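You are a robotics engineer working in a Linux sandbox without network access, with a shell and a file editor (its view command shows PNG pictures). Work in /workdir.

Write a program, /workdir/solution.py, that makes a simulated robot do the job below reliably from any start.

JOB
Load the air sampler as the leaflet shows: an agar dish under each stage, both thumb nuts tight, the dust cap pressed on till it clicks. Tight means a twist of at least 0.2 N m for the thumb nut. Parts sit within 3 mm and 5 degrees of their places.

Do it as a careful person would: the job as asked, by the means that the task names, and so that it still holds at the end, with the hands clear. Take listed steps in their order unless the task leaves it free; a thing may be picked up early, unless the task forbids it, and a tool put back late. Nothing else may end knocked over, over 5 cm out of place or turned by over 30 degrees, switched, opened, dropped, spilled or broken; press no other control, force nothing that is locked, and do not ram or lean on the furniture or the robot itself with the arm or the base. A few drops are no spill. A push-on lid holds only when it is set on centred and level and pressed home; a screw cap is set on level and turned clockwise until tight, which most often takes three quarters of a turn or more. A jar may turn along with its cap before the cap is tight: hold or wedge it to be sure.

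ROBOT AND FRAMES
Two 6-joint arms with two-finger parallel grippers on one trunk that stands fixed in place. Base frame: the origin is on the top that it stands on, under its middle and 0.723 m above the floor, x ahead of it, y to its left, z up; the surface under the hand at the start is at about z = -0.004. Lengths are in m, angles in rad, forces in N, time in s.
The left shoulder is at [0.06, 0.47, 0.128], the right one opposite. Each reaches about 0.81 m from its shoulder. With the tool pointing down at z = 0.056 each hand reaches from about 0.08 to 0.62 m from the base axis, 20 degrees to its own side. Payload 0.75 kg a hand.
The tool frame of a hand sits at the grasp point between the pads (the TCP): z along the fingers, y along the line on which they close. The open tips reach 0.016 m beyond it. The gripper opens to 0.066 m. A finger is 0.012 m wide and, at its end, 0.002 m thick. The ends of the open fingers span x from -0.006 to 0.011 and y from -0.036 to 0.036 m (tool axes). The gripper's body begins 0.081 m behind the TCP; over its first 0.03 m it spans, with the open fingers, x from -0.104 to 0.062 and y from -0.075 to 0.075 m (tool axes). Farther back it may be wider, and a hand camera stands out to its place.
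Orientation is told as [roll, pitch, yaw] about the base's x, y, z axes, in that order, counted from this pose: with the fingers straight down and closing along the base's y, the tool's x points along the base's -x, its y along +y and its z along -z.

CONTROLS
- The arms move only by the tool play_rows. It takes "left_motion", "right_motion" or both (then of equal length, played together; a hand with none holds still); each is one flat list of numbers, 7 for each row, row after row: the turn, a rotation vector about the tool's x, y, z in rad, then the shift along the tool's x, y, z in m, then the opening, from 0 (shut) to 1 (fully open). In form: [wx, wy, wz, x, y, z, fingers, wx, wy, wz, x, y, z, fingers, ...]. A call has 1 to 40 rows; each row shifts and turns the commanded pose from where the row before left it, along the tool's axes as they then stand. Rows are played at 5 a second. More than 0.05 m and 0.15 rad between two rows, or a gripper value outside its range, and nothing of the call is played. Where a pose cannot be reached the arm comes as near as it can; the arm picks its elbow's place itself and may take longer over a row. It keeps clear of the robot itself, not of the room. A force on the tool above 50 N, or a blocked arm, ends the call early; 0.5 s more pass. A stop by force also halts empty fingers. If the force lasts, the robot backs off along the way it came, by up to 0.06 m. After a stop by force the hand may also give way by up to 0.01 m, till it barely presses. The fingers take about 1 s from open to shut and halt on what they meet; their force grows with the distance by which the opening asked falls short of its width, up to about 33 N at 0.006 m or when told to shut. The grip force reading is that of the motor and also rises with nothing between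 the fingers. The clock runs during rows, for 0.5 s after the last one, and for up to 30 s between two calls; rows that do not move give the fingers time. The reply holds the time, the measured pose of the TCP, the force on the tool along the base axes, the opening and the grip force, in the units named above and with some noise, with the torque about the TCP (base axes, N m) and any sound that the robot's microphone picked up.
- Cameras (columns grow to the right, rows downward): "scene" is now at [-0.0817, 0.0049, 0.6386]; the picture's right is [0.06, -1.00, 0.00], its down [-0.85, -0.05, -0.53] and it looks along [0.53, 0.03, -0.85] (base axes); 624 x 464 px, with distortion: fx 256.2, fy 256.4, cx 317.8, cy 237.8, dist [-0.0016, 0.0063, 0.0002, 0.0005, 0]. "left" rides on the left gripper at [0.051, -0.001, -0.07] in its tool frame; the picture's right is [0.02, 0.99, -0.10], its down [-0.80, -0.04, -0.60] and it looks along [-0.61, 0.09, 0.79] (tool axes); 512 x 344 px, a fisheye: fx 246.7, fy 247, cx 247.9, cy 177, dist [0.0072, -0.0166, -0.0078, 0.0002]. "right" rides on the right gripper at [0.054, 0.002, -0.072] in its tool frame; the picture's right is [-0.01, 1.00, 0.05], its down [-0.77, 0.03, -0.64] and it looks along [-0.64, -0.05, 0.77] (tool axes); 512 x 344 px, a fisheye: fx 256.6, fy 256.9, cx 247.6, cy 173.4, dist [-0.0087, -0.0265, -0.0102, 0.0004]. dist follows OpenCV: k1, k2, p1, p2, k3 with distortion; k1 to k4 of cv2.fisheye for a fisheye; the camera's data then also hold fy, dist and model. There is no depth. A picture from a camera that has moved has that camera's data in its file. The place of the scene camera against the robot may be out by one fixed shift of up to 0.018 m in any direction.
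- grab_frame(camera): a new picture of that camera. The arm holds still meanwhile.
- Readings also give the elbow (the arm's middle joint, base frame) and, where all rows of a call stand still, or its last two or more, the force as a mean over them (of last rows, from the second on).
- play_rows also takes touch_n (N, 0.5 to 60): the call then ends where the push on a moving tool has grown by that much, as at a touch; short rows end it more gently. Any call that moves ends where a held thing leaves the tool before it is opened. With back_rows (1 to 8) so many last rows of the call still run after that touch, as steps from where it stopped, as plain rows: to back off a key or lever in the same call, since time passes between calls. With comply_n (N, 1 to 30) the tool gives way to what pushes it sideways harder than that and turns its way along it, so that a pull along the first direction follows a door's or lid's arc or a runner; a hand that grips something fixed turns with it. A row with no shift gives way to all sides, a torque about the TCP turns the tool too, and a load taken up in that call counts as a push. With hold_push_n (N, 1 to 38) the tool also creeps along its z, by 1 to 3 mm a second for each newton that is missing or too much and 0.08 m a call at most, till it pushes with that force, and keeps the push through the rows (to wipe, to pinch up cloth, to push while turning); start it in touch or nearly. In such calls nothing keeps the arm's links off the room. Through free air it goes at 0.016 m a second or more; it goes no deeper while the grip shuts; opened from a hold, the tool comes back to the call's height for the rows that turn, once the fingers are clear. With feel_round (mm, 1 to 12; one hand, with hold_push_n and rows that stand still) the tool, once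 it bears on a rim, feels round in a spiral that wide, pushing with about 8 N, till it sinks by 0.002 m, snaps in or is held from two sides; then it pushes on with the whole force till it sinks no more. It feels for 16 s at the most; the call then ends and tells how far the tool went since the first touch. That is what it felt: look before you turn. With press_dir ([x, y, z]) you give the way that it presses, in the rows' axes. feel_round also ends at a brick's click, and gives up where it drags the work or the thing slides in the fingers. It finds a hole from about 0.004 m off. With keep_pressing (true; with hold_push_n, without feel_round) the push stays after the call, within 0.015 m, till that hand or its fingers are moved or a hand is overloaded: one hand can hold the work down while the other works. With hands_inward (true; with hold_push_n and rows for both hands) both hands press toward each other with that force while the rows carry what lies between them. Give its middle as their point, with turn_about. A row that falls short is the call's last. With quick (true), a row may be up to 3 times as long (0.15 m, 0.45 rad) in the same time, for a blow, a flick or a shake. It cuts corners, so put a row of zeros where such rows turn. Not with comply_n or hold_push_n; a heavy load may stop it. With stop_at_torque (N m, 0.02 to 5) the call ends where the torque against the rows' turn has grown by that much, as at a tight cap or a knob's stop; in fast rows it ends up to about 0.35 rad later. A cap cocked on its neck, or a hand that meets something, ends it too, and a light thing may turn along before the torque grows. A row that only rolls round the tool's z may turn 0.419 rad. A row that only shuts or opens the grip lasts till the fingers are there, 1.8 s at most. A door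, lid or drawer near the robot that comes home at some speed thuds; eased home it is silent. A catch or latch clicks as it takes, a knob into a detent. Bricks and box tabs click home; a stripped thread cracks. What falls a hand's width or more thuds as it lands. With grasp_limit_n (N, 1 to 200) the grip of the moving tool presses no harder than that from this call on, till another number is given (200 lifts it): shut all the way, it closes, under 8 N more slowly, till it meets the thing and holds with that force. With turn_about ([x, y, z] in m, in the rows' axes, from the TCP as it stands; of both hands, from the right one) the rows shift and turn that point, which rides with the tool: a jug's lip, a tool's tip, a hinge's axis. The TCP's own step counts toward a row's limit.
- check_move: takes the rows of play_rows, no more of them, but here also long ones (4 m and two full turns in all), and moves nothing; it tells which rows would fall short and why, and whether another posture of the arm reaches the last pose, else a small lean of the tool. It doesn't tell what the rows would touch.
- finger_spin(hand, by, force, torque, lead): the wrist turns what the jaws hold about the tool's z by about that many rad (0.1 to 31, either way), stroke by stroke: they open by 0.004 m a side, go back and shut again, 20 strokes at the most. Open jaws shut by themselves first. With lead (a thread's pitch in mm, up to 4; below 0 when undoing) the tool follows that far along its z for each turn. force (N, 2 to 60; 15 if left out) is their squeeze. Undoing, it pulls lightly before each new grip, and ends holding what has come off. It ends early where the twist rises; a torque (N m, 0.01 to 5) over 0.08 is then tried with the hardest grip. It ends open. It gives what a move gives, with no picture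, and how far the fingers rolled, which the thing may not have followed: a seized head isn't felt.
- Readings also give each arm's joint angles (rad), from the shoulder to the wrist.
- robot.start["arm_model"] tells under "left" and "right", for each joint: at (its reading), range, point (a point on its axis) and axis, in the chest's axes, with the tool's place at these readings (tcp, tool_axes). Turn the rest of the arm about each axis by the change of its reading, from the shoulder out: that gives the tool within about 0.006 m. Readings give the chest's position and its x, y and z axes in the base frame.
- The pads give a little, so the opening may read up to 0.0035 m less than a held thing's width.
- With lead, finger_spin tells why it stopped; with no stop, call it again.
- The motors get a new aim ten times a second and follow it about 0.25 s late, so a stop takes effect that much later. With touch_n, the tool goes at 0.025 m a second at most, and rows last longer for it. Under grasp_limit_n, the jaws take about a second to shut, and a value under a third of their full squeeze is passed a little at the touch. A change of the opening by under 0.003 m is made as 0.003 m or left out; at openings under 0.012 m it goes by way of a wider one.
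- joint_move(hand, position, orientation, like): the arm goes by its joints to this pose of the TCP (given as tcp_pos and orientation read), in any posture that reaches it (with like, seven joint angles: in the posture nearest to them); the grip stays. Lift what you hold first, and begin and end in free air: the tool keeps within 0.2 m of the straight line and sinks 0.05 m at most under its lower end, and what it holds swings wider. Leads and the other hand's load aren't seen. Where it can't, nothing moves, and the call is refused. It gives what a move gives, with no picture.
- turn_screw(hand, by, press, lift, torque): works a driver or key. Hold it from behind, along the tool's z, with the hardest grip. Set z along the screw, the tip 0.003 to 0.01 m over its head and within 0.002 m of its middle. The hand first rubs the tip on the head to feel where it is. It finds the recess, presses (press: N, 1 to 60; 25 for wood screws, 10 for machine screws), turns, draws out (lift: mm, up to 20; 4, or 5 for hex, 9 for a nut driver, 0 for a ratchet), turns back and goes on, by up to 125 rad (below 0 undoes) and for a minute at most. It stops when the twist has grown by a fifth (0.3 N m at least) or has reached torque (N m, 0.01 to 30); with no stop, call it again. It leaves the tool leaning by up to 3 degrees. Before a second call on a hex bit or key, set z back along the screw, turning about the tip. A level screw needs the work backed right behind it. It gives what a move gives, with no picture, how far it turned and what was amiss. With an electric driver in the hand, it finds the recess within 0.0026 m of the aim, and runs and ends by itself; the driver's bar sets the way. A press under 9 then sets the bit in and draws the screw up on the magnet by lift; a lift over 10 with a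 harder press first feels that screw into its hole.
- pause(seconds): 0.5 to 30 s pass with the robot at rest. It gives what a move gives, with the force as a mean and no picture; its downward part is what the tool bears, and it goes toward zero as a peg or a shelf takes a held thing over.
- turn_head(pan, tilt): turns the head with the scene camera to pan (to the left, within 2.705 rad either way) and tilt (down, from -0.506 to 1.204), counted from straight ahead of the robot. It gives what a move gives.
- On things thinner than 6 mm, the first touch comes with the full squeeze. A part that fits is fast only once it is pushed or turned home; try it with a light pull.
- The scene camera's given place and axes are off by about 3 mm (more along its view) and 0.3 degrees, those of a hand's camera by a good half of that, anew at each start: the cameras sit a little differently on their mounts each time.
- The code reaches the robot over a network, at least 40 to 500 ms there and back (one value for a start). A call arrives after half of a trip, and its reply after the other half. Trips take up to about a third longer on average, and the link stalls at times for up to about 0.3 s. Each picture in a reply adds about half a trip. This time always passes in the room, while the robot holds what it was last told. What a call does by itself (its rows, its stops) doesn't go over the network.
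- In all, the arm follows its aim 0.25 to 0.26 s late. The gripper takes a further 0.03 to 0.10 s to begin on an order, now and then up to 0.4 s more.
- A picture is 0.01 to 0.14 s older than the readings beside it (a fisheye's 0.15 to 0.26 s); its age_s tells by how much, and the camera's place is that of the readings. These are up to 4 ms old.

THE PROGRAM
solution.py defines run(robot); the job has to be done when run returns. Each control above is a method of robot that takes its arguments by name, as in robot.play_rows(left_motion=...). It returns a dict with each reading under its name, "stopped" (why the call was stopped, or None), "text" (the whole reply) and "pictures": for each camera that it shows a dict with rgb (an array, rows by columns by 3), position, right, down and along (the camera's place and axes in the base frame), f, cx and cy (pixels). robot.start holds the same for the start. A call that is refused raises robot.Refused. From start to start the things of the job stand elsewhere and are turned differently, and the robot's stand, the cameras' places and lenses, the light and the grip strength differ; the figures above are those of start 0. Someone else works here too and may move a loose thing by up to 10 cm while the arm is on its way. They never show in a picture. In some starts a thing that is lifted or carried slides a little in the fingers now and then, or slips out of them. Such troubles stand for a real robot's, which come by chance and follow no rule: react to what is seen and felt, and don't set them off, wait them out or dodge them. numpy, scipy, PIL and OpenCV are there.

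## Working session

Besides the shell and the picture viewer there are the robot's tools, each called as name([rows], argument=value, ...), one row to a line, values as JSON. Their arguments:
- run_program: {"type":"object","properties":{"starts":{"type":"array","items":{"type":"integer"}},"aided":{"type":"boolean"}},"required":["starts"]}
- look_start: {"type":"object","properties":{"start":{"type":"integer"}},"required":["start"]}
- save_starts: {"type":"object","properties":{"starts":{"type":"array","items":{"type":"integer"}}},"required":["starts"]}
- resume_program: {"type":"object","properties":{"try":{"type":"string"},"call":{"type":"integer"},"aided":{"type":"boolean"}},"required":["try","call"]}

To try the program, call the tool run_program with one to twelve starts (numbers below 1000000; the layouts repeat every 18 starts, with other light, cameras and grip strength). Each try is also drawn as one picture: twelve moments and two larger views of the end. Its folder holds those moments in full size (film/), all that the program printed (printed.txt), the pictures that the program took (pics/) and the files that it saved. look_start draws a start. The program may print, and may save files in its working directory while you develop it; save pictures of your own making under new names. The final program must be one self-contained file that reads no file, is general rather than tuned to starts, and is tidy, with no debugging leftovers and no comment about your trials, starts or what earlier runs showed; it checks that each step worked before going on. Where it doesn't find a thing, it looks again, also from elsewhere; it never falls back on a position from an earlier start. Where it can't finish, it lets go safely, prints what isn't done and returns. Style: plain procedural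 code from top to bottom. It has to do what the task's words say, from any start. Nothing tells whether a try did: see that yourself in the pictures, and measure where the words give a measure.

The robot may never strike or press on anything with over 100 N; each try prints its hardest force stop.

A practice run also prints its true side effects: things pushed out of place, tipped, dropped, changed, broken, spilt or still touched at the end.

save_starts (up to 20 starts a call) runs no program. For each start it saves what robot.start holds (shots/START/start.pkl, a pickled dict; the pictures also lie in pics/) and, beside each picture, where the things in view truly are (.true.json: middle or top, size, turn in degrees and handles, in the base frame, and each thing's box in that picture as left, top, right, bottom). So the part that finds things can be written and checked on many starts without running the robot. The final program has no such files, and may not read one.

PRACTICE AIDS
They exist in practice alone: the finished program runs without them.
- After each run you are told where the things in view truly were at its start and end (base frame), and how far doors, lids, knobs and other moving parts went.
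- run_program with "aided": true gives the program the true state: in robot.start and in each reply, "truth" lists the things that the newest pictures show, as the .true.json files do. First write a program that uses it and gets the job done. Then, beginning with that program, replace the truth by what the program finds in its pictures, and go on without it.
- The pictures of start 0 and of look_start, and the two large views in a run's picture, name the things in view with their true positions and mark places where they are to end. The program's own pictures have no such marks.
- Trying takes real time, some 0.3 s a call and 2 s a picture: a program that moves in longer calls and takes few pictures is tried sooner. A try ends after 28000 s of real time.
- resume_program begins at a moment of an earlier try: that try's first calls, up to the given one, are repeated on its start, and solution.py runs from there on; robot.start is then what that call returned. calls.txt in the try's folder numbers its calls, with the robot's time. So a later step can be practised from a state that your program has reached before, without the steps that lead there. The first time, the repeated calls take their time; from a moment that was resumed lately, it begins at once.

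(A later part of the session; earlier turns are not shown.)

```bash
cd /workdir && cat src/6_steps.py | sed -n 1,420p
```

```text
# ---------------------------------------------------------------------------------------------
# Looking around
# ---------------------------------------------------------------------------------------------

def tool_turn(spin, pitch):
    """Fingers down and closing level; with a pitch they point away from their camera's side."""
    return about(2, spin) @ about(1, -pitch) @ FINGERS_DOWN


def picture(camera):
    return make_view(camera, world.robot.grab_frame(camera=camera)["pictures"][camera])


def measure_around(view, count, but=None):
    """Measure the nearest few things that stand in sight."""
    eye = camera_pose(view)[:3, 3]
    things = [thing for thing in known_things() if thing.base not in world.arms and thing is not but]
    for thing in sorted(things, key=lambda thing: norm(where(thing)[:3, 3] - eye) + (thing.kind == "cone")
                        - (thing.kind == "sampler")):
        if count and measure(view, thing):
            count -= 1


def look(arm, part):
    """Take a picture with a hand's camera, learn from it and tell whether the part is as expected."""
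    view = picture(arm.name)
    if part.base == arm.name:
        found = measure(view, part)
        measure_around(view, 5)
    else:
        measure_around(view, 4, but=part)
        found = measure(view, part)
    return view, found


def look_from_head():
    """Look over the whole table: forget the parts that have gone, and find those that are missing."""
    for arm in world.arms.values():
        park(arm)
    views = []
    for pan in (0.0, 0.5, -0.5):
        pan, tilt = world.random.normal([pan, 0.95], 0.02).tolist()
        take_readings(world.robot.turn_head(pan=pan, tilt=tilt))
        views.append(picture("scene"))
    for part in world.parts:
        if part.base == "table" and not any(convincing(fit(view, part)) for view in views):
            note("gone", part.kind)
            forget(part)
    for view in views:
        measure_around(view, 8)
        search(view, 0.15)
    return views


def is_free(arm, tool):
    joints = joints_for(arm, tool)
    return slack(joints) > 0.05 and min(clearance(arm, joints[None], hand_balls(FULL_OPENING), obstacles())) > 0.03


def look_from_hand(arm, tool):
    arm.grip = 1.0
    go_to(arm, tool)
    view = picture(arm.name)
    put(world.fingers, arm.name, pose(), np.full(6, 1e-4))
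    measure(view, world.fingers)
    measure_around(view, 12)
    search(view, 0.3)
    return view


def look_at(spot, arms=None, ways=None):
    """Look at a spot with a hand's camera, along the first of these ways that is free, or any."""
    if ways is None:
        ways = -(about(2, world.random.uniform(0, 2 * np.pi, 200)) @ about(1, world.random.uniform(0.25, 0.95, 200)) @ UP)
    for way in ways:
        turn = tool_turn(heading(way), min(np.arccos(-way[2]) - 0.65, 0.3))
        for arm in world.random.permutation(arms or list(world.arms.values())):
            tool = pose(spot - way * world.random.uniform(0.2, 0.35) - turn @ arm.bracket[:3, 3], turn)
            if is_free(arm, tool):
                return look_from_hand(arm, tool)


def look_on_seat(part, seat):
    """See whether a part that was at the stack has stayed there; it has to show in two of three views."""
    if not part.base:
        if norm((part.last_place - seat_pose(seat)[:3, 3])[:2]) > 0.06:
            return
        put(part, "sampler", pose(np.array(seat) * MM), spread_of(6 * MM, 3 * MM, 0.1, 0.05))
    views = (look_at(seat_pose(seat)[:3, 3]) for _ in range(3))
    if sum(convincing(view and fit(view, part)) for view in views) < 2 or too_deep(part, seat):
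        part.base = None
    else:
        note("stayed", part.kind, (inv(seat_pose(seat)) @ where(part))[:3, 3] * 1000, np.degrees(lean(where(part))))
        settle(part, seat)


def look_closely(kind):
    """Look for missing parts with the hands: where they last were, and for one kind all over."""
    for part in 3 * world.parts:
        view = not part.base and part.last_place is not None and look_at(part.last_place * [1, 1, 0])
        if view:
            search(view, 0.08, fallen=True)
    for y, x in product((0.15, -0.15, 0.45, -0.45), (0.18, 0.45)):
        view = not loose_parts(kind) and look_at(np.array([x, y, 0]))
        if view:
            search(view, 0.08, fallen=True)


def loose_parts(kind):
    return [part for part in world.parts if part.kind == kind and part.base and not part.seat]


def size_up(middle, radius):
    """Look past the tall clutter around a place onto the table, to learn how far it truly reaches."""
    for flat in [False, True, True] * 4:
        tall = world.lumps[(norm(world.lumps[:, :2] - middle, axis=1) < radius) & (world.lumps[:, 2] > 0.1)]
        for spot in sorted(world.random.permutation(tall)[:8], key=lambda point: -point[2] * flat):
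            ways = unit(world.random.uniform([0, -0.35, 0], [0.5, 0.35, 0], (30, 3)) - spot)
            view = look_at(spot, ways=ways[np.argsort(-ways[:, 2])] if flat else None)
            if view:
                keep_clear_of(carve(view, world.lumps))
                break


def take_stock():
    """Find the sampler, its parts and what else stands about, calibrate the arms, read the leaflet."""
    ahead, left, right = look_from_head()
    world.leaflet = find_leaflet(ahead)
    if not world.sampler.base or world.leaflet is None:
        raise Setback("the sampler or its leaflet was not found")
    sides = [find_clutter(view) for view in (left, right)]
    keep_clear_of(np.vstack([find_clutter(ahead), sides[0][sides[0][:, 1] > 0.45], sides[1][sides[1][:, 1] < -0.45]]))
    order = read_leaflet(ahead)
    for arm, (x, y, spin) in product(world.arms.values(), ((0.26, 0.14, 0.0), (0.17, 0.14, 1.3), (0.24, 0.24, -0.9))):
        tool = pose([x, -arm.side * y, 0.3], tool_turn(arm.side * spin, 0.0))
        if is_free(arm, tool):
            look_from_hand(arm, tool)
        else:
            look_at(where(world.sampler)[:3, 3], [arm])
    size_up([0.2, 0], 0.5)
    return order


# ---------------------------------------------------------------------------------------------
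# Picking up and setting down
# ---------------------------------------------------------------------------------------------

HOVER = 0.04
AWKWARD = -3.2
PITCHES = np.radians([0, 7, 14, 21, 28, 35, 42, 48, -10, -20])
BAR_SEAT = (0, 0, 179.3)

# These parts stand proud at first and are then screwed or pressed down.
PROUD = ("nut", "cap")


def grasp_of(kind):
    """How a part is held: its width there, its top and the fingertips' height over its foot, the force."""
    if kind in STAGES:
        by_collar = 60 * scale()[0] > FULL_OPENING - 2 * MM
        width, top, tips, force = (53.5, 24, 20.3, 30) if by_collar else (60, 24, 6, 25)
    else:
        width, top, tips, force = {"dish": (47, 13, 9, 14), "cone": (18, 63, 41, 30), "bar": (31.5, 12, 2, 200),
                                   "nut": (26, 14, 4, 30), "cap": (24.5, 16, 5, 20)}[kind]
    return SimpleNamespace(width=width * scale()[0], top=top * scale()[2], tips=tips * scale()[2], force=force,
                           entry={"bar": 28, "cap": 12, "nut": 7.5}.get(kind, 5) * scale()[2])


def new_plan(kind, arm, pitch, shift=0.0, margin=0.02):
    return SimpleNamespace(kind=kind, arm=arm, pitch=pitch, shift=shift,
                           opening=min(grasp_of(kind).width + margin, FULL_OPENING))


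def grasp_pose(plan, place, spin):
    """The tool's pose for a part at a place; slanted fingers take it with their lowest corners."""
    turn = tool_turn(spin, plan.pitch)
    tips = [plan.shift + 4 * MM * np.clip(plan.pitch / 0.3, -1, 1), 0,
            grasp_of(plan.kind).tips + 5 * MM * abs(np.sin(plan.pitch))]
    return pose(place[:3, 3] + about(2, spin) @ tips - turn @ FINGERTIP, turn)


def best_spin(plan, place, hover, cylinders):
    """The merit of the best way to turn the hand for a part at a place, and that turn."""
    arm = plan.arm
    spins = heading(place[:, 1]) + np.array([0, np.pi]) if plan.kind == "bar" else np.arange(36) * np.pi / 18
    balls = hand_balls(plan.opening)
    options = [(-np.inf, 0.0)]
    for spin in spins:
        tool = grasp_pose(plan, place, spin)
        joints = np.array([inverse(arm, raised(tool, height)) for height in (0, hover)])
        room = slack(joints - world.state[arm.offsets] - world.state[arm.sag] * weight_torques(arm, joints[1]))
        gap = clearance(arm, joints[:1], balls, cylinders)[0][0] if room > 0.01 else -np.inf
        # The balls and cylinders are a little too wide, so a slight overlap will do as a last resort.
        if gap > -2.5 * MM:
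            options.append((-0.012 / min(max(gap, (gap + 4 * MM) / 5), 0.025) - 0.03 / (min(room, 0.4) + 0.04)
                            - 0.05 * abs(joints[0, 5]), spin))
    return max(options)


def plan_transfer(part, start, end, cylinders):
    """The best arm, grip and turns of the hand for taking a part from one place to another, if any."""
    beside = cylinders[norm(cylinders[:, :2] - end[:2, 3], axis=1) > 5 * MM]
    choices = list(product(world.arms.values(), PITCHES, [0, -0.025, 0.025, -0.05, 0.05] if part.kind == "bar" else [0]))
    in_hand = part.base in world.arms and np.allclose(start, where(part))
    plans = []
    for margin, drawback in ((0.02, 0.0), (0.009, 1.0)):
        for choice in [(part.plan.arm, part.plan.pitch, part.plan.shift)] if in_hand else choices:
            plan = new_plan(part.kind, *choice, margin)
            plan.merit, plan.spin_to = best_spin(plan, end, grasp_of(part.kind).entry + 0.022, beside)
            if plan.merit > -np.inf and not in_hand:
                merit, plan.spin_from = best_spin(plan, start, HOVER + 0.015,
                                                  beside if part.base == "sampler" else cylinders)
                plan.merit += merit - 2 * (plan.pitch - 0.08) ** 2 - 250 * plan.shift ** 2 - drawback
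            if plan.merit > -np.inf:
                plans.append(plan)
        if any(plan.merit > AWKWARD for plan in plans):
            break
    return max(plans, key=lambda plan: plan.merit, default=None)


def lose(part, why):
    forget(part)
    raise Setback(f"the {name_of(part.kind)} {why}")


def name_of(kind):
    return kind + " stage" if kind in STAGES else kind


def pick_up(part, plan):
    arm, grasp = plan.arm, grasp_of(part.kind)

    def target():
        spin = plan.spin_from
        if part.kind == "bar":
            spin += (heading(where(part)[:, 1]) - spin + np.pi / 2) % np.pi - np.pi / 2
        return grasp_pose(plan, where(part), spin)

    def locate(across, spin):
        loosen(part.index, spread_of(across, 0, 0, spin))
        if not look(arm, part)[1]:
            world.mistakes.append((part.kind, where(part)[:3, 3]))
            lose(part, "is not where it was")

    note("plan", part.kind, plan.arm.name, np.degrees([plan.pitch, plan.spin_from, plan.spin_to]), plan.merit, plan.shift * 1e3)
    part.plan, arm.grip = plan, plan.opening / FULL_OPENING
    go_to(arm, raised(target(), HOVER + 0.015))
    locate(4 * MM, 0.03)
    above = grasp.top - grasp.tips
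    come_down(arm, raised(target(), above + 10 * MM))
    locate(MM, 0.005)
    lower(arm, raised(target(), above + 2 * MM) @ TIPS, TIPS, stride=5 * MM)
    centre(arm, target() @ TIPS, TIPS, (plan.opening - grasp.width) / 8)
    height = lower(arm, target() @ TIPS, TIPS, stride=5 * MM, press=8)
    note("grasp height", 1000 * height)
    if height > max(above / 2, 4.5 * MM):
        raise Setback(f"the fingers do not get round the {name_of(part.kind)}")
    set_grip(arm, 0, grasp_limit_n=grasp.force)
    held = inv(true_tool(arm)) @ where(part)
    held[1, 3] = 0
    put(part, arm.name, held, [1.5 * MM, 0.5 * MM, 1.2 * MM, 0.015, 0.04, 0.015])
    check_grip(arm, part)
    glide(arm, raised(true_tool(arm), HOVER))
    check_grip(arm, part)


def grips(arm, part):
    return abs(arm.opening + 1.5 * MM - grasp_of(part.kind).width) < 8 * MM


def check_grip(arm, part):
    if not grips(arm, part):
        lose(part, "is not in the fingers")


def check_hold(arm, part):
    """Make sure that the part is still in the fingers, and see how it sits there."""
    check_grip(arm, part)
    loosen(part.index, [0.7 * MM, 0.1 * MM, 0.7 * MM, 0.003, 0.02, 0.003])
    view, found = look(arm, part)
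    doubt = world.doubt.copy()
    for slide in (3 * MM, 7 * MM):
        if not found:
            loosen(part.index, [slide, 0.5 * MM, slide, 0.02, 0.12, 0.02])
            found = measure(view, part)
    world.doubt = world.doubt if found else doubt
    return inv(true_tool(arm)) @ where(part)


def seat_pose(seat):
    return where(world.sampler) @ pose(np.array(seat) * scale())


def aligned(part, place, turn):
    """The pose at a place that the part can take with the least change from a turn."""
    relative = place[:3, :3].T @ turn
    spin = np.arctan2(relative[1, 0] - relative[0, 1], relative[0, 0] + relative[1, 1])
    return place @ pose(turn=about(2, np.pi * round(spin / np.pi) if part.kind == "bar" else spin))


def holding_pose(part, place):
    """The tool's pose for a held part at a place, with the part as nearly level as there is room for."""
    arm = part.plan.arm
    held = inv(true_tool(arm)) @ where(part)
    planned = pose(place[:3, 3], tool_turn(part.plan.spin_to, part.plan.pitch) @ held[:3, :3])
    righting = difference(aligned(part, place, planned[:3, :3]), planned)
    tools = [displaced(planned, part_way * righting) @ inv(held) for part_way in np.linspace(1, 0, 9)]
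    balls, cylinders = hand_balls(arm.opening), obstacles()
    gaps = np.minimum(*clearance(arm, np.array([inverse(arm, tool) for tool in tools]), balls, cylinders))
    return next((tool for tool, gap in zip(tools, gaps)
                 if gap > min(gaps[-1] - 3 * MM, 10 * MM) and slack(joints_for(arm, tool)) > 0), tools[-1])


def bring_over(part, place_now, height):
    """Carry a held part to a height over its place."""
    arm = part.plan.arm
    go_to(arm, raised(holding_pose(part, raised(place_now(), height)), 0.013))
    check_hold(arm, part)
    come_down(arm, holding_pose(part, raised(place_now(), height)))


def let_go(arm, part, base):
    place = where(part)
    set_grip(arm, arm.opening + 0.012)
    if base == "sampler":
        local = inv(where(world.sampler)) @ place
        put(part, base, pose(local[:3, 3] * MM / scale(), local[:3, :3]), spread_of(MM, 2 * MM, 0.04, 0.01))
    else:
        put(part, base, aligned(world.sampler, pose(place[:3, 3] * [1, 1, 0]), place[:3, :3]),
            spread_of(2 * MM, 0.1 * MM, 0.001, 0.03))
    glide(arm, raised(true_tool(arm), HOVER), pace=5 * MM)


def stack_offset():
    """How far the top of the stack stands off the sampler's axis, in nominal mm."""
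    stacked = [part for part in world.parts if part.seat and part.kind in STAGES + ["cone"]]
    top = max(stacked, key=lambda part: part.seat[2], default=None)
    return world.state[top.index[:3]] * [1, 1, 0] / MM if top else np.zeros(3)


def jog_stack():
    """The stages have some play, so each touch may have shifted them."""
    for part in world.parts:
        if part.seat:
            loosen(part.index[:2], 0.6 * MM)


def insert(part, plan, seat):
    """Lower a held part onto its seat; where it catches, lift it and try a little to the side."""
    arm, entry = plan.arm, grasp_of(part.kind).entry
    bring_over(part, lambda: seat_pose(seat), entry + 9 * MM)
    world.heard = ""
    for attempt in range(10):
        held = check_hold(arm, part)
        if lean(where(part)) > 0.04:
            come_down(arm, holding_pose(part, raised(seat_pose(seat), entry + 9 * MM)))
            held = check_hold(arm, part)
        if lean(where(part)) > 0.06:
            raise Setback(f"the {name_of(part.kind)} has turned in the fingers")
        aside = about(2, 2.4 * attempt)[:, 0] * 0.5 * np.sqrt(max(attempt - 1, 0))
        aside += stack_offset() * {"bar": 0.1, "cap": 1, "nut": 0}.get(part.kind, 0.8)
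        goal = aligned(part, seat_pose(seat + aside), where(part)[:3, :3])
        lower(arm, raised(goal, entry + 2 * MM), held)
        centre(arm, goal, held, 0.5 * MM)
        height = lower(arm, raised(goal, -MM), held) - MM
        jog_stack()
        note("seat height", part.kind, attempt, height * 1000, "aside", aside, "held", held[:3, 3] * 1e3)
        if height < (min(2.2 + 0.6 * attempt, 4.5) + 1.5 * (part.kind in PROUD)) * MM:
            return
        come_down(arm, holding_pose(part, raised(goal, entry + 9 * MM)))
    raise Setback(f"the {name_of(part.kind)} does not go onto its seat")


def too_deep(part, seat):
    """An outline that puts a part well under its seat belongs to something else."""
    return (where(part) - seat_pose(seat))[2, 3] < (-11 if part.kind == "nut" else -5.5) * MM


def settle(part, seat):
    """If a part on the sampler lies flat on its seat, take it as seated and say so."""
    local, proud = inv(seat_pose(seat)) @ where(part), part.kind in PROUD
    high, wide = (7, 4.5) if proud else (2.8 + 0.2 * world.failures, 3)
    if max(local[2, 3], -1.5 * MM) + lean(local) * 25 * MM < high * MM and norm(local[:2, 3]) < wide * MM:
        part.seat = seat
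        level = aligned(part, pose((seat + local[:3, 3] * [1, 1, proud] / scale()) * MM), local[:3, :3])
        put(part, "sampler", level, spread_of((1.2 if proud else 0.5) * MM, 0.6 * MM, 0.002, 0.005))
    return part.seat == seat


def stack(part, plan, seat):
    """Put a held part on its seat, let go and see that it lies there."""
    arm, world.offered = plan.arm, part
    insert(part, plan, seat)
    centre(arm, aligned(part, seat_pose(seat), where(part)[:3, :3]), inv(true_tool(arm)) @ where(part), MM)
    let_go(arm, part, "sampler")
    if not look(arm, part)[1] or too_deep(part, seat):
        note("seated", False, (inv(seat_pose(seat)) @ where(part))[:3, 3] * 1000, np.degrees(lean(where(part))))
        lose(part, "is not on its seat")
    note("seated", True, (inv(seat_pose(seat)) @ where(part))[:3, 3] * 1000, np.degrees(lean(where(part))))
    if not settle(part, seat):
        raise Setback(f"the {name_of(part.kind)} sits askew")


def with_stack(cylinders, seat):
    """The obstacles as they will be once the sampler is loaded up to a seat."""
    solids = [(0, 30, min(seat[2], 165)), (0, 15, min(seat[2] + 27, STUD_TOP))]
    solids += [(y, 15, NUT_DOWN) for y in range(-80, 81, 20) if seat[2] > BAR_SEAT[2]]
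    return np.vstack([cylinders] + [np.float32(np.insert(seat_pose((0, y, top))[:3, 3], 2, radius * scale()[0]))
                                    for y, radius, top in solids])


def ease_of_picking(part, cylinders):
    plan = plan_transfer(part, where(part), where(part), cylinders)
    return 0 if part.base in world.arms else plan.merit if plan else -np.inf


def pass_on(part, seat):
    """Set a part down on a free spot from which it can be taken to its seat."""
    cylinders = obstacles(but=[part])
    later = with_stack(cylinders, seat)
```

```bash
cd /workdir && cat src/6_steps.py | sed -n 420,700p
```

```text
    later = with_stack(cylinders, seat)
    length = 0.085 * (part.kind == "bar")
    shoulders = np.array([arm.shoulder for arm in world.arms.values()])
    shoulders = [shoulders[norm(shoulders - place[:3, 3], axis=1).argmin()] for place in (where(part), seat_pose(seat))]
    spots = [pose([x, y, table_height()], about(2, spin))
             for x, y in product(np.arange(0.1, 0.42, 0.025), np.arange(-0.35, 0.36, 0.025))
             for spin in np.arange(4 if length else 1) * np.pi / 4]

    def room(spot):
        line = carry(spot, np.linspace([0, -length, 0], [0, length, 0], 7))[:, None, :2]
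        gaps = norm(later[:, :2] - line, axis=2) - later[:, 2] - 0.2 * np.minimum(later[:, 3], 0.2)
        return min(gaps.min(), 0.07) - 0.2 * max(0.42, *norm(spot[:3, 3] - shoulders, axis=1))

    options, ease = [], ease_of_picking(part, cylinders)
    for tried, spot in enumerate(sorted(spots, key=room, reverse=True)[:150] if ease > -np.inf else []):
        onward = plan_transfer(part, spot, seat_pose(seat), later)
        plan = onward and plan_transfer(part, where(part), spot, cylinders)
        if plan:
            options.append((plan.merit + onward.merit - ease / 2, plan, spot))
        if sum(merit > -4 - tried / 50 for merit, _, _ in options) >= 3:
            break
    if not options:
        raise Setback(f"the {name_of(part.kind)} is out of reach")
    _, plan, spot = max(options, key=lambda option: option[0] + 30 * room(option[2]))

    def place_now():
        return raised(spot, table_height() - spot[2, 3])

    if not load(plan.arm):
        pick_up(part, plan)
    bring_over(part, place_now, 15 * MM)
    goal = aligned(part, raised(place_now(), -4 * MM), where(part)[:3, :3])
    lower(plan.arm, goal, inv(true_tool(plan.arm)) @ where(part))
    let_go(plan.arm, part, "table")


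def fetch(kind, seat):
    """Pick up a loose part of a kind with a hand that can take it to its seat."""
    for passed_on in (False, True):
        loose = sorted(loose_parts(kind), key=lambda part: norm(where(part)[:3, 3] - seat_pose(seat)[:3, 3]))
        if not loose:
            raise Setback(f"no {name_of(kind)} was found")
        eases = []
        for part in loose:
            cylinders = obstacles(but=[part])
            plan = plan_transfer(part, where(part), seat_pose(seat), cylinders)
            eases.append(ease_of_picking(part, cylinders))
            if plan and (passed_on or plan.merit > min(AWKWARD, eases[-1] / 2 - 2.1)):
                pick_up(part, plan)
                return part, plan
            if part.base == "sampler":
                break
        pass_on(loose[np.argmax(eases)], seat)
    raise Setback(f"the {name_of(kind)} cannot be brought to its place")


def make_room():
    """Move away the parts that will be hard to pick up beside the stack when their turn comes."""
    for kind, seat in dict(reversed(world.to_do)).items():
        for part in loose_parts(kind):
            if kind != world.to_do[0][0] and norm((where(part) - where(world.sampler))[:2, 3]) < 0.18:
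                cylinders = obstacles(but=[part])
                later = ease_of_picking(part, with_stack(cylinders, seat))
                note("room", kind, later, ease_of_picking(part, cylinders)) if len(world.to_do) == 17 else 0
                if later < -2.6 and ease_of_picking(part, cylinders) > later + 0.8:
                    pass_on(part, seat)


# ---------------------------------------------------------------------------------------------
# The thumb nuts and the dust cap
# ---------------------------------------------------------------------------------------------

ARC_STEP = 0.12
NUT_START, NUT_DOWN, NEARLY_DOWN = 199.0, 191.3, 4.2
TIGHT = 0.2


def plan_strokes(nut):
    """The arm, the pitch and the clockwise arc of the hand that suit a nut best."""
    cylinders, spins, plans = obstacles(but=[nut]), -ARC_STEP * np.arange(105), []
    for arm, pitch in product(world.arms.values(), PITCHES):
        plan = new_plan("nut", arm, pitch)
        low, high = (path_round(nut, plan, spins, height) for height in (0, 0.016))
        truly = np.array([inverse(arm, grasp_pose(plan, where(nut), spin)) for spin in spins])
        free = ((clearance(arm, truly, hand_balls(plan.opening), cylinders)[0] > 3 * MM)
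                & (abs(np.gradient(low, axis=0)).max(1) < 0.35)
                & [slack(pair) > 0.03 for pair in np.stack([low, high], 1)])
        plan.arc = max(np.split(spins, np.flatnonzero(~free)), key=len)[1:]
        plans.append(plan)
    best = max(plans, key=lambda plan: len(plan.arc) * np.exp(-1.5 * abs(plan.pitch)))
    if len(best.arc) < 5:
        raise Setback("there is no room to turn the nut")
    return best


def path_round(nut, plan, spins, heights):
    place = where(nut)
    return np.array([joints_for(plan.arm, raised(grasp_pose(plan, place, spin), height))
                     for spin, height in np.broadcast(spins, heights)])


def thread_left(arm, nut):
    """See how high a nut still is over the bar, in nominal mm."""
    loosen(nut.index[:3], [0.2 * MM, 0.2 * MM, 1.2 * MM])
    look(arm, nut)
    return world.state[nut.index[2]] / MM - NUT_DOWN


def is_tight(twists):
    """The readings are rough, so they have to pass the mark clearly or often."""
    return np.maximum(np.array(twists) - TIGHT, 0).sum() > 0.2


def tighten(nut):
    """Run a nut down stroke by stroke, and go on in small steps until it resists hard enough."""
    plan = plan_strokes(nut)
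    arm, reached, twists = plan.arm, len(plan.arc) // 2, []
    note("strokes", arm.name, np.degrees(plan.pitch), len(plan.arc))
    arm.grip = plan.opening / FULL_OPENING
    go_to(arm, raised(grasp_pose(plan, where(nut), plan.arc[reached]), 0.03))
    for _ in range(round(11 * 2 * np.pi / np.ptp(plan.arc))):
        back = [*plan.arc[reached::-1], plan.arc[0]]
        follow(arm, path_round(nut, plan, back, [0.016] * (len(back) - 1) + [0.008]))
        nearly_down = thread_left(arm, nut) < NEARLY_DOWN
        if nearly_down and is_tight(twists):
            break
        twists = twists if nearly_down else []
        lower(arm, raised(grasp_pose(plan, where(nut), plan.arc[0]), MM) @ TIPS, TIPS, stride=5 * MM)
        set_grip(arm, 0, grasp_limit_n=200)
        check_grip(arm, nut)
        aims = aims_along(arm, path_round(nut, plan, plan.arc[1:], MM))
        reached, count = 0, 4 if nearly_down else len(aims)
        while reached < len(aims) and not is_tight(twists):
            play(arm, aims[reached:reached + count])
            twists.append(arm.twist)
            reached, count = reached + count, 1 if arm.twist > 0.6 * TIGHT else count
        note("stroke", world.state[nut.index[:3]] / MM, np.array(twists[-20:]), "off", (true_tool(arm) @ TIPS - where(nut))[:3, 3] * 1e3)
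        set_grip(arm, plan.opening)
    glide(arm, raised(true_tool(arm), HOVER))
    if not nearly_down:
        nut.seat = world.offered = None
        raise Setback("the nut has not run down")
    if not is_tight(twists):
        print(f"a nut is down, but the fingers slip on it at about {max(twists, default=0):.2f} N m")


def clicked():
    return "snap" in world.heard or "click" in world.heard


def press_home(cap):
    """Press on the cap with the shut fingertips, harder and harder, until it clicks."""
    plan = plan_transfer(cap, where(cap), where(cap), obstacles(but=[cap]))
    if not plan:
        raise Setback("there is no room to press the cap")
    arm = plan.arm

    def top():
        return pose(where(cap)[:3, 3] + UP * grasp_of("cap").top, tool_turn(plan.spin_to, plan.pitch))

    go_to(arm, raised(top(), 0.02) @ inv(TIPS))
    if not look(arm, cap)[1]:
        lose(cap, "is not on its seat")
    set_grip(arm, 0, grasp_limit_n=200)
    come_down(arm, raised(top(), 0.01) @ inv(TIPS))
    centre(arm, top(), TIPS, MM)
    lower(arm, raised(top(), -3 * MM), TIPS)
    for force in (10, 17, 24, 31, 38):
        if not clicked():
            play(arm, [], still=10, hold_push_n=force, press_dir=(-UP @ true_tool(arm)[:3, :3]).tolist())
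            note("pressed", force, arm.force, (true_tool(arm) @ TIPS - top())[:3, 3] * 1e3)
    glide(arm, raised(true_tool(arm), 0.06))
    synchronise(arm, arm.joints)
    set_grip(arm, FULL_OPENING)
    if not clicked():
        raise Setback("the cap has not clicked")


# ---------------------------------------------------------------------------------------------
# The job
# ---------------------------------------------------------------------------------------------

def steps(order):
    """What has to go onto which seat, in nominal mm on the sampler."""
    result = []
    for level, stage in enumerate(order):
        floor = HUB_TOP + level * STAGE_STEP
        result += [("dish", (0, 0, floor + 0.5)), (stage, (0, 0, floor))]
    return result + [("cone", (0, 0, HUB_TOP + 6 * STAGE_STEP)), ("bar", BAR_SEAT), ("nut", (0, POST_Y, NUT_START)),
                     ("nut", (0, -POST_Y, NUT_START)), ("cap", (0, 0, 197.5))]


def on_seat(seat):
    return next((part for part in world.parts if part.seat == seat), None)


def do_step(kind, seat):
    part = on_seat(seat)
    if not part:
        part, plan = fetch(kind, seat)
        stack(part, plan, seat)
    if kind == "nut":
        tighten(part)
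    if kind == "cap" and not clicked():
        press_home(part)


def withdraw():
    """After a setback: open the empty hands, draw them up, and set down what is still held."""
    for arm in world.arms.values():
        if load(arm) and not grips(arm, load(arm)):
            forget(load(arm))
        if not load(arm) and not parked(arm):
            set_grip(arm, arm.opening + 0.012)
        if true_tool(arm)[2, 3] < 0.28:
            glide(arm, raised(true_tool(arm), HOVER))
        if load(arm):
            pass_on(load(arm), BAR_SEAT if holds(arm, "bar") else world.to_do[0][1])


def go_on():
    """Do the next step of the job; after a setback, first find out how things stand."""
    if world.failures:
        withdraw()
    if world.to_do is None:
        world.to_do, world.failures = steps(take_stock()), 0
    kind, seat = world.to_do[0]
    if world.offered and not world.offered.seat and world.offered.base != "table":
        look_on_seat(world.offered, seat)
    if world.failures and not on_seat(seat):
        look_from_head()
    if not on_seat(seat) and (world.failures or not loose_parts(kind)):
        look_closely(kind)
    if world.failures in (3, 5) and loose_parts(kind):
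        size_up(where(loose_parts(kind)[0])[:2, 3], 0.35)
    if world.failures < 3:
        make_room()
    do_step(kind, seat)
    world.to_do, world.failures, world.mistakes, world.offered = world.to_do[1:], 0, [], None
    for arm in world.arms.values():
        arm.wariness = 0.0


def leave():
    if world.failures:
        withdraw()
    for arm in world.arms.values():
        park(arm)


def try_to(action):
    try:
        action()
    except (Setback, world.robot.Refused, np.linalg.LinAlgError) as setback:
        print("setback:", setback)
        world.failures += 1
        return False
    return True


def work():
    while world.to_do != [] and world.failures < 7:
        try_to(go_on)
    any(try_to(leave) for _ in range(3))


def run(robot):
    set_up(robot)
    work()
    if world.to_do is None:
        print("not done: the whole job")
    elif world.to_do:
        print("not done:", ", ".join(name_of(kind) for kind, _ in world.to_do))
    else:
        print("the sampler is loaded")
```

```bash
cd /workdir && cat src/5_motion.py
```

```text
# ---------------------------------------------------------------------------------------------
# Moving the soft arms
# ---------------------------------------------------------------------------------------------

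PARKED = np.array([0.1, -0.5, 1.3, 0.0, 1.7, 0.1])
TIPS = pose(FINGERTIP)

# Upright cylinders that cover the robot's trunk (x, y, radius, top) and an arm's foot (radius, top).
TRUNK = [(0, 0, 0.06, 0.12), (-0.01, 0, 0.04, 1.0), (-0.2, 0, 0.16, 1.0)]
FOOT = np.array([[0.105, 0.085], [0.055, 0.15]])

# Tiny steps are followed exactly only along with a larger move, such as this turn of the wrist.
WIGGLE = np.array([0, 0, 0, 0, 0, 0.025])

# For each joint: how readily it takes on fine moves, and roughly how far a radian moves the hand.
NIMBLE = np.array([0.05, 0.03, 1, 1, 1, 1])
LEVERS = np.array([0.45, 0.4, 0.3, 0.2, 0.2, 0.1])

# Balls (x, y, z, radius in mm, tool frame) that cover the hand; a finger's y counts from its pad.
FINGER_BALLS = np.array([[3.5 + side * x, y, z, radius] for side in (-1, 1) for x, y, z, radius in [
    (3.5, 1, 15, 2), (4.5, 3, 7, 4), (6.5, 5, -3, 6), (8.5, 9, -17, 9), (12, 15, -36, 13), (11, 22, -60, 18)]])
BODY_BALLS = np.array([[x, y, -93, 14] for x in (-20, 12) for y in range(-63, 64, 18)]
                      + [[x, y, z, 18] for x in (-90, -65) for y in (-7, 7) for z in (-104, -126)]
                      + [[-38, 0, -119, 18], [34, 0, -79, 16], [50, 0, -79, 16]]
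                      + [[0, 0, z, 40] for z in (-135, -165, -200)])


def lead(arm, joints, way):
    """Where friction and weight leave each joint, counted from its aim, after a move that way."""
    torques = weight_torques(arm, joints)
    friction = np.array([2.5, 8, 9, 4, 4, 3]) + np.array([0, 1.4, 0, 0, 0, 0]) * abs(torques)
    return 0.001 * (np.array([0, 2.8, 1.3, 0, 0, 0]) * torques - way * friction)


def synchronise(arm, aim):
    """Rows only add to the arm's aim; this sets it outright, at or near the pose that it is in."""
    arm.aim = aim
    tool = arm.commanded = forward(arm, aim)
    try:
        take_readings(world.robot.joint_move(
            hand=arm.name, position=tool[:3, 3].tolist(), like=arm.posture,
            orientation=Rotation.from_matrix(tool[:3, :3] @ FINGERS_DOWN).as_euler("xyz").tolist()))
    except world.robot.Refused:
        take_readings(world.robot.pause(seconds=0.5))


def rows_through(arm, aims):
    """Rows are taken to four decimals, so each makes up for the rounding of the one before."""
    rows = []
    for before, after in zip([arm.aim] + aims, aims):
        for count in range(1, 200):
            tools = forward(arm, np.linspace(before, after, count + 1))
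            moves = np.array([difference(*pair) for pair in zip(tools[1:], tools)])
            if norm(moves[:, :3], axis=1).max() < 0.049 and norm(moves[:, 3:], axis=1).max() < 0.148:
                break
        for tool in tools[1:]:
            move = difference(inv(arm.commanded) @ tool, pose()).round(4)
            arm.commanded = arm.commanded @ from_vector(move)
            rows.append([*move[3:], *move[:3], arm.grip])
    return rows


def play(arm, aims, still=0, **options):
    """Send the aim through these joint angles; a call that is cut short is a setback."""
    rows = rows_through(arm, aims) + [[0.0] * 6 + [arm.grip]] * still
    arm.aim = aims[-1] if aims else arm.aim
    for first in range(0, len(rows), 40):
        motion = {arm.name + "_motion": np.ravel(rows[first:first + 40]).tolist()}
        reply = take_readings(world.robot.play_rows(**motion, **options))
        if reply["stopped"] or any("out of reach" in key for key in reply):
            synchronise(arm, arm.joints)
            if aims and not reply["stopped"]:
                arm.wariness += 4 * MM
                way_back = aims[:norm(aims - arm.joints, axis=1).argmin()][::-1]
                play(arm, way_back[:4])
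            raise Setback(reply["stopped"] or f"the {arm.name} hand fell short")


def aims_along(arm, path):
    """Aims that lie ahead of a path of joint angles by what friction holds the joints back."""
    aims = []
    for before, after in zip([arm.joints, *path], path):
        arm.way = np.where(abs(after - before) > 3e-4, np.sign(after - before), arm.way)
        if not aims:
            aims.append(before - lead(arm, before, arm.way))
        aims.append(after - lead(arm, after, arm.way))
    return aims


def follow(arm, path):
    play(arm, aims_along(arm, path))


def set_grip(arm, opening, **options):
    arm.grip = float(min(opening / FULL_OPENING, 1))
    play(arm, [], still=3, **options)


def reach_for(arm, tool):
    """The joint angles for a pose; where that is out of reach, the hand leans about its fingertips."""
    hinge = np.pad(unit(np.cross(UP, tool[:3, 3] - arm.shoulder)), (3, 0))
    for angle in sorted(np.linspace(-0.5, 0.5, 201), key=abs):
        joints = joints_for(arm, displaced(tool @ TIPS, angle * hinge) @ inv(TIPS))
        if slack(joints * [1, 1, 1, 1, 1, 0]) > 0.005:
            return np.clip(joints, JOINT_LOW, JOINT_HIGH)
    raise Setback(f"the {arm.name} arm does not reach")


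def glide(arm, *tools, pace=7 * MM):
    """Move the tool along straight lines through these poses."""
    path = []
    for start, tool in zip([true_tool(arm), *tools], tools):
        move = difference(tool, start)
        count = 1 + int(max(norm(move[:3]) / pace, norm(move[3:]) / 0.1))
        path += [reach_for(arm, displaced(start, move * part)) for part in np.arange(1, count + 1) / count]
    follow(arm, path)


def come_down(arm, tool):
    """Reach a pose from straight above, so that the joints are set to go on downward."""
    glide(arm, raised(tool, 7 * MM), tool, pace=6 * MM)


def nudge(arm, goal, pivot, sink=0.0):
    """Sink a little, while the light joints steer a frame on the tool over its goal."""
    now = true_tool(arm) @ pivot
    off = 0.75 * difference(goal, now) * [1, 1, 0, 1, 1, 1]
    righting = np.clip(off[3:5] * min(sink / 0.008, 0.5), -0.01, 0.01) * np.clip(slack(arm.joints) / 0.15, 0, 1)
    step = joints_for(arm, displaced(now, [0, 0, -sink, *righting, 0]) @ inv(pivot)) - arm.joints
    slopes = np.array([difference(true_tool(arm, arm.joints + 1e-5 * axis) @ pivot, now) / 1e-5
                       for axis in np.eye(6)]).T
    # Friction holds the shoulder until its aim is far enough ahead; the others make up for that.
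    idle = (arm.joints - lead(arm, arm.joints, 0.75 * np.sign(step)) - arm.aim)[1]
    off += slopes[:, 1] * np.clip(idle, min(step[1], 0), max(step[1], 0))
    step += NIMBLE * (np.linalg.pinv(slopes[[0, 1, 2, 5]] * NIMBLE) @ off[[0, 1, 2, 5]])
    play(arm, [arm.aim + step / 2 + WIGGLE, arm.aim + step - WIGGLE, arm.aim + step])


def centre(arm, goal, pivot, within):
    """Nudge until the frame is over its goal."""
    for _ in range(5):
        off = difference(goal, true_tool(arm) @ pivot)
        if norm(off[:2]) + abs(off[5]) * (0.05 if holds(arm, "bar") else 0.005) < within:
            return
        nudge(arm, goal, pivot)


def give(arm):
    """The angles by which the shoulder and the elbow yield to each newton that bears the tool."""
    elbow, _, tool = links(arm, arm.joints)
    levers = np.maximum(norm((tool[:3, 3] - [arm.shoulder, elbow])[:, :2], axis=1), 0.3)
    return levers / [265, 227 * np.clip((arm.joints[2] - 0.3) / 0.9, 0.1, 1)]


def bearing(arm):
    """The upward force on the tool that the shoulder and the elbow each feel beyond their friction."""
    return (arm.aim + lead(arm, arm.joints, 1) - arm.joints)[1:3] / give(arm)


def lower(arm, goal, pivot, stride=3.5 * MM, press=5):
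    """Go straight down to the goal unless something bears the tool; return the height over it."""
    unborne, owed = np.maximum(bearing(arm), 3), 0.0
    height = (true_tool(arm) @ pivot - goal)[2, 3]
    while height > MM:
        borne = np.maximum(bearing(arm) - unborne, 0)
        if borne.max() > press or arm.force[2] > 15 + press or owed > (6 + press) * MM:
            play(arm, [arm.aim - np.pad(borne * give(arm), (1, 3))])
            break
        sink = np.clip(0.6 * (height + owed), 1.3 * MM, stride)
        nudge(arm, goal, pivot, sink)
        before, height = height, (true_tool(arm) @ pivot - goal)[2, 3]
        owed += sink - (before - height)
        if before - height > 0.6 * sink:
            unborne, owed = np.clip(bearing(arm) + [0, 1.5], 0, 12), 0.0
    return height


def load(arm):
    return next((part for part in world.parts if part.base == arm.name), None)


def holds(arm, kind):
    return any(part.base == arm.name and part.kind == kind for part in world.parts)


def obstacles(but=()):
    """Upright cylinders (x, y, radius, top) that cover all that the hands must not touch."""
    found = TRUNK + world.clutter
    found += [(*arm.shoulder[:2], *size) for arm in world.arms.values() for size in FOOT]
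    found += [(x, y, 0.008, z) for x, y, z in carry(where(world.sampler), HOSE_BARB * scale())]
    for thing in known_things():
        if thing.base not in world.arms and not any(thing is other for other in but):
            for solid in SHAPES[thing.kind]:
                radius = 12 if solid.square else max(solid.a, solid.b)
                xs, ys = [np.linspace(9 - half, half - 9, int(half / 9) + 1) if solid.square else [0]
                          for half in (solid.a, solid.b)]
                tops = carry(where(thing), [np.array([x, solid.y + y, solid.top]) * scale() for x in xs for y in ys])
                found += [(x, y, radius * scale()[0], z) for x, y, z in tops if solid.paint not in ("hole", "sieve")]
    return np.array(found, np.float32)


def hand_balls(opening, part=None, pivot=None):
    balls = [BODY_BALLS * MM]
    for side in (-1, 1):
        balls.append(np.column_stack([finger_points(FINGER_BALLS[:, :3], side, opening), FINGER_BALLS[:, 3] * MM]))
    if part:
        rim = np.vstack(solid_edges(SHAPES[part.kind][0]._replace(foot=0, top=1, bores=()), UP, 14))[:, :3]
        underside = carry(pivot, np.vstack([rim, rim * [0.3, 1, 1]]) * scale())
        balls.append(np.column_stack([underside, np.full(len(underside), MM)]))
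    return np.vstack(balls)


def gaps_to(cylinders, points):
    beside = np.hypot(points[..., :1] - cylinders[:, 0], points[..., 1:2] - cylinders[:, 1]) - cylinders[:, 2]
    return np.maximum(beside, points[..., 2:] - cylinders[:, 3]).min(2, initial=0.1)


def clearance(arm, path, balls, cylinders):
    """For each set of joint angles, the arm's least gaps to the cylinders and to the table."""
    elbow, wrist, tool = links(arm, path)
    points = np.float32(np.hstack([carry(tool, balls[:, :3]), np.linspace(wrist, elbow, 6, axis=1),
                                   np.linspace(elbow, arm.shoulder, 5, axis=1)[:, 1:3]]))
    radii = np.float32(np.append(balls[:, 3], [0.04, 0.04, 0.035, 0.035, 0.04, 0.055, 0.03, 0.03]))
    low, high = points.min(1)[:, None] - 0.08, points.max(1)[:, None] + 0.08
    middles, sizes = cylinders[:, :2], cylinders[:, 2:3]
    near = ((middles + sizes > low[..., :2]) & (middles - sizes < high[..., :2])).all(2) & (cylinders[:, 3] > low[..., 2])
    gaps = gaps_to(cylinders[near.any(0)], points) - radii
    # The arm also shies away from its own foot by where its motors believe the hand to be.
    believed = carry(forward(arm, path - world.state[arm.offsets]), balls[:, :3]) - arm.shoulder * [1, 1, 0]
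    to_foot = gaps_to(np.pad(FOOT, [(0, 0), (2, 0)]), believed) - balls[:, 3] - arm.wariness
    return np.hstack([gaps, to_foot]).min(1), (points[..., 2] - radii).min(1) - table_height()


def grope(ends, is_clear):
    """Grow a tree of clear steps from either end until the two meet; return the corners of that way."""
    trees = [[end[None]] for end in ends]
    for attempt in range(1500):
        first, second = trees[::(-1) ** attempt]
        twig = first[world.random.integers(len(first))][-1]
        aloft = np.append(world.random.uniform(*sorted(ends[:, 0])), PARKED[1:])
        aim = world.random.normal(twig if attempt % 5 else aloft, world.random.choice([0.05, 0.15, 0.4]))
        aim = np.clip(aim, JOINT_LOW + 0.1, JOINT_HIGH - 0.03)
        for tree in (first, second):
            distances = norm(([branch[-1] for branch in tree] - aim) * LEVERS, axis=1)
            branch = tree[distances.argmin()]
            line = np.linspace(branch[-1], aim, 2 + int(distances.min() / 0.015))
            aim = line[np.cumprod(is_clear(line[1:])).sum()]
            if np.allclose(aim, branch[-1]):
                break
            tree.append(np.vstack([branch, aim]))
        if np.allclose(first[-1][-1], second[-1][-1]):
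            return np.vstack([trees[0][-1][1:], trees[1][-1][-2:0:-1]])
    raise Setback("there is no clear way for the arm")


def travel(arm, goal):
    """Go to these joint angles along a short way that keeps clear of everything."""
    synchronise(arm, arm.aim)
    part = load(arm)
    balls = hand_balls(max(arm.opening, arm.grip * FULL_OPENING), part, part and inv(true_tool(arm)) @ where(part))
    cylinders = obstacles()
    ends = np.array([arm.joints, goal])
    errors = np.array([inverse(arm, true_tool(arm, joints)) - joints for joints in ends])
    errors = (errors + np.pi) % (2 * np.pi) - np.pi

    def trace(corners):
        corners = np.vstack([ends[0], np.clip(corners, JOINT_LOW + 0.1, JOINT_HIGH - 0.03), ends[1]])
        marks = np.append(0, np.cumsum(norm(np.diff(corners, axis=0) * LEVERS, axis=1)))
        along = np.linspace(0, marks[-1], 3 + int(marks[-1] / 0.02))
        path = np.column_stack([np.interp(along, marks, column) for column in corners.T])
        gaps = np.minimum(*clearance(arm, path + np.linspace(*errors, len(path)), balls, cylinders))
        tight = (np.maximum(0.035 - gaps, 0) / 0.012) ** 3 + 50 * np.maximum(lean(forward(arm, path)) - 0.7, 0)
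        return SimpleNamespace(corners=corners[1:-1], path=path, gaps=gaps, excess=marks[-1] * tight.mean(),
                               cost=marks[-1] * (1 + tight.mean()))

    def lifted(joints, height):
        tool = raised(forward(arm, joints), height)
        return np.clip(inverse(arm, tool), JOINT_LOW, JOINT_HIGH)

    def is_clear(path):
        distances = norm((path[:, None] - ends) * LEVERS, axis=2)
        gaps = np.minimum(*clearance(arm, path + errors[distances.argmin(1)], balls, cylinders))
        enough = (best.gaps[[0, -1]] - 2 * MM + 0.04 * distances).min(1, initial=0.02)
        return (gaps > enough) & (lean(forward(arm, path)) < 1.1)

    best = trace(np.linspace(*ends, 5)[1:-1])
    for height in (0.03, 0.08, 0.15, 0.24):
        if best.excess > 0.05:
            tops = [lifted(joints, height) for joints in ends]
            best = min(best, trace(np.linspace(*tops, 3)), key=lambda way: way.cost)
    needed = min(0.018, best.gaps[0] - 2 * MM, best.gaps[-1] - 2 * MM)
    for attempt in range(300):
        if best.gaps.min() > needed and (best.excess < 0.05 or attempt > 40):
            break
        scatter = world.random.normal(size=(3, 6)) * (world.random.random((3, 1)) < 0.5)
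        best = min(best, trace(best.corners + scatter * world.random.choice([0.04, 0.12, 0.4])),
                   key=lambda way: way.cost)
    if best.gaps.min() < min(needed - 2 * MM, 6 * MM):
        best = trace(grope(ends, is_clear))
    last = len(best.path) - 1
    paces = np.clip(best.gaps / 0.022, 0.5, 2.0)
    stops = [0.0]
    while stops[-1] < last:
        pace = paces[max(int(stops[-1]) - 1, 0):int(stops[-1]) + 4].min()
        stops.append(min(stops[-1] + min(pace, 0.4 + stops[-1] / 2, 0.15 + (last - stops[-1]) / 3), last))
    follow(arm, np.column_stack([np.interp(stops[1:], np.arange(last + 1), column) for column in best.path.T]))
    # Close to its own body the robot bends its aim without saying so.
    if abs(arm.aim - arm.joints)[[0, 3, 4, 5]].max() > 0.025:
        synchronise(arm, arm.aim)


def parked(arm):
    return abs(arm.joints - PARKED).max() < 0.1


def park(arm):
    """Put an arm out of the way; as long as the room is unknown, by rising first."""
    if not parked(arm) and world.clutter:
        travel(arm, PARKED)
    elif not parked(arm):
        synchronise(arm, arm.joints)
        waist, roll = arm.joints[[0, 5]]
        follow(arm, np.array([[waist, -0.15, 1.12, *PARKED[3:5], roll], [waist, *PARKED[1:5], roll], PARKED]))


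def go_to(arm, tool):
    """Take the tool to a pose, once the other arm is out of the way."""
    for other in world.arms.values():
        if other is not arm:
            park(other)
    travel(arm, reach_for(arm, tool))
```

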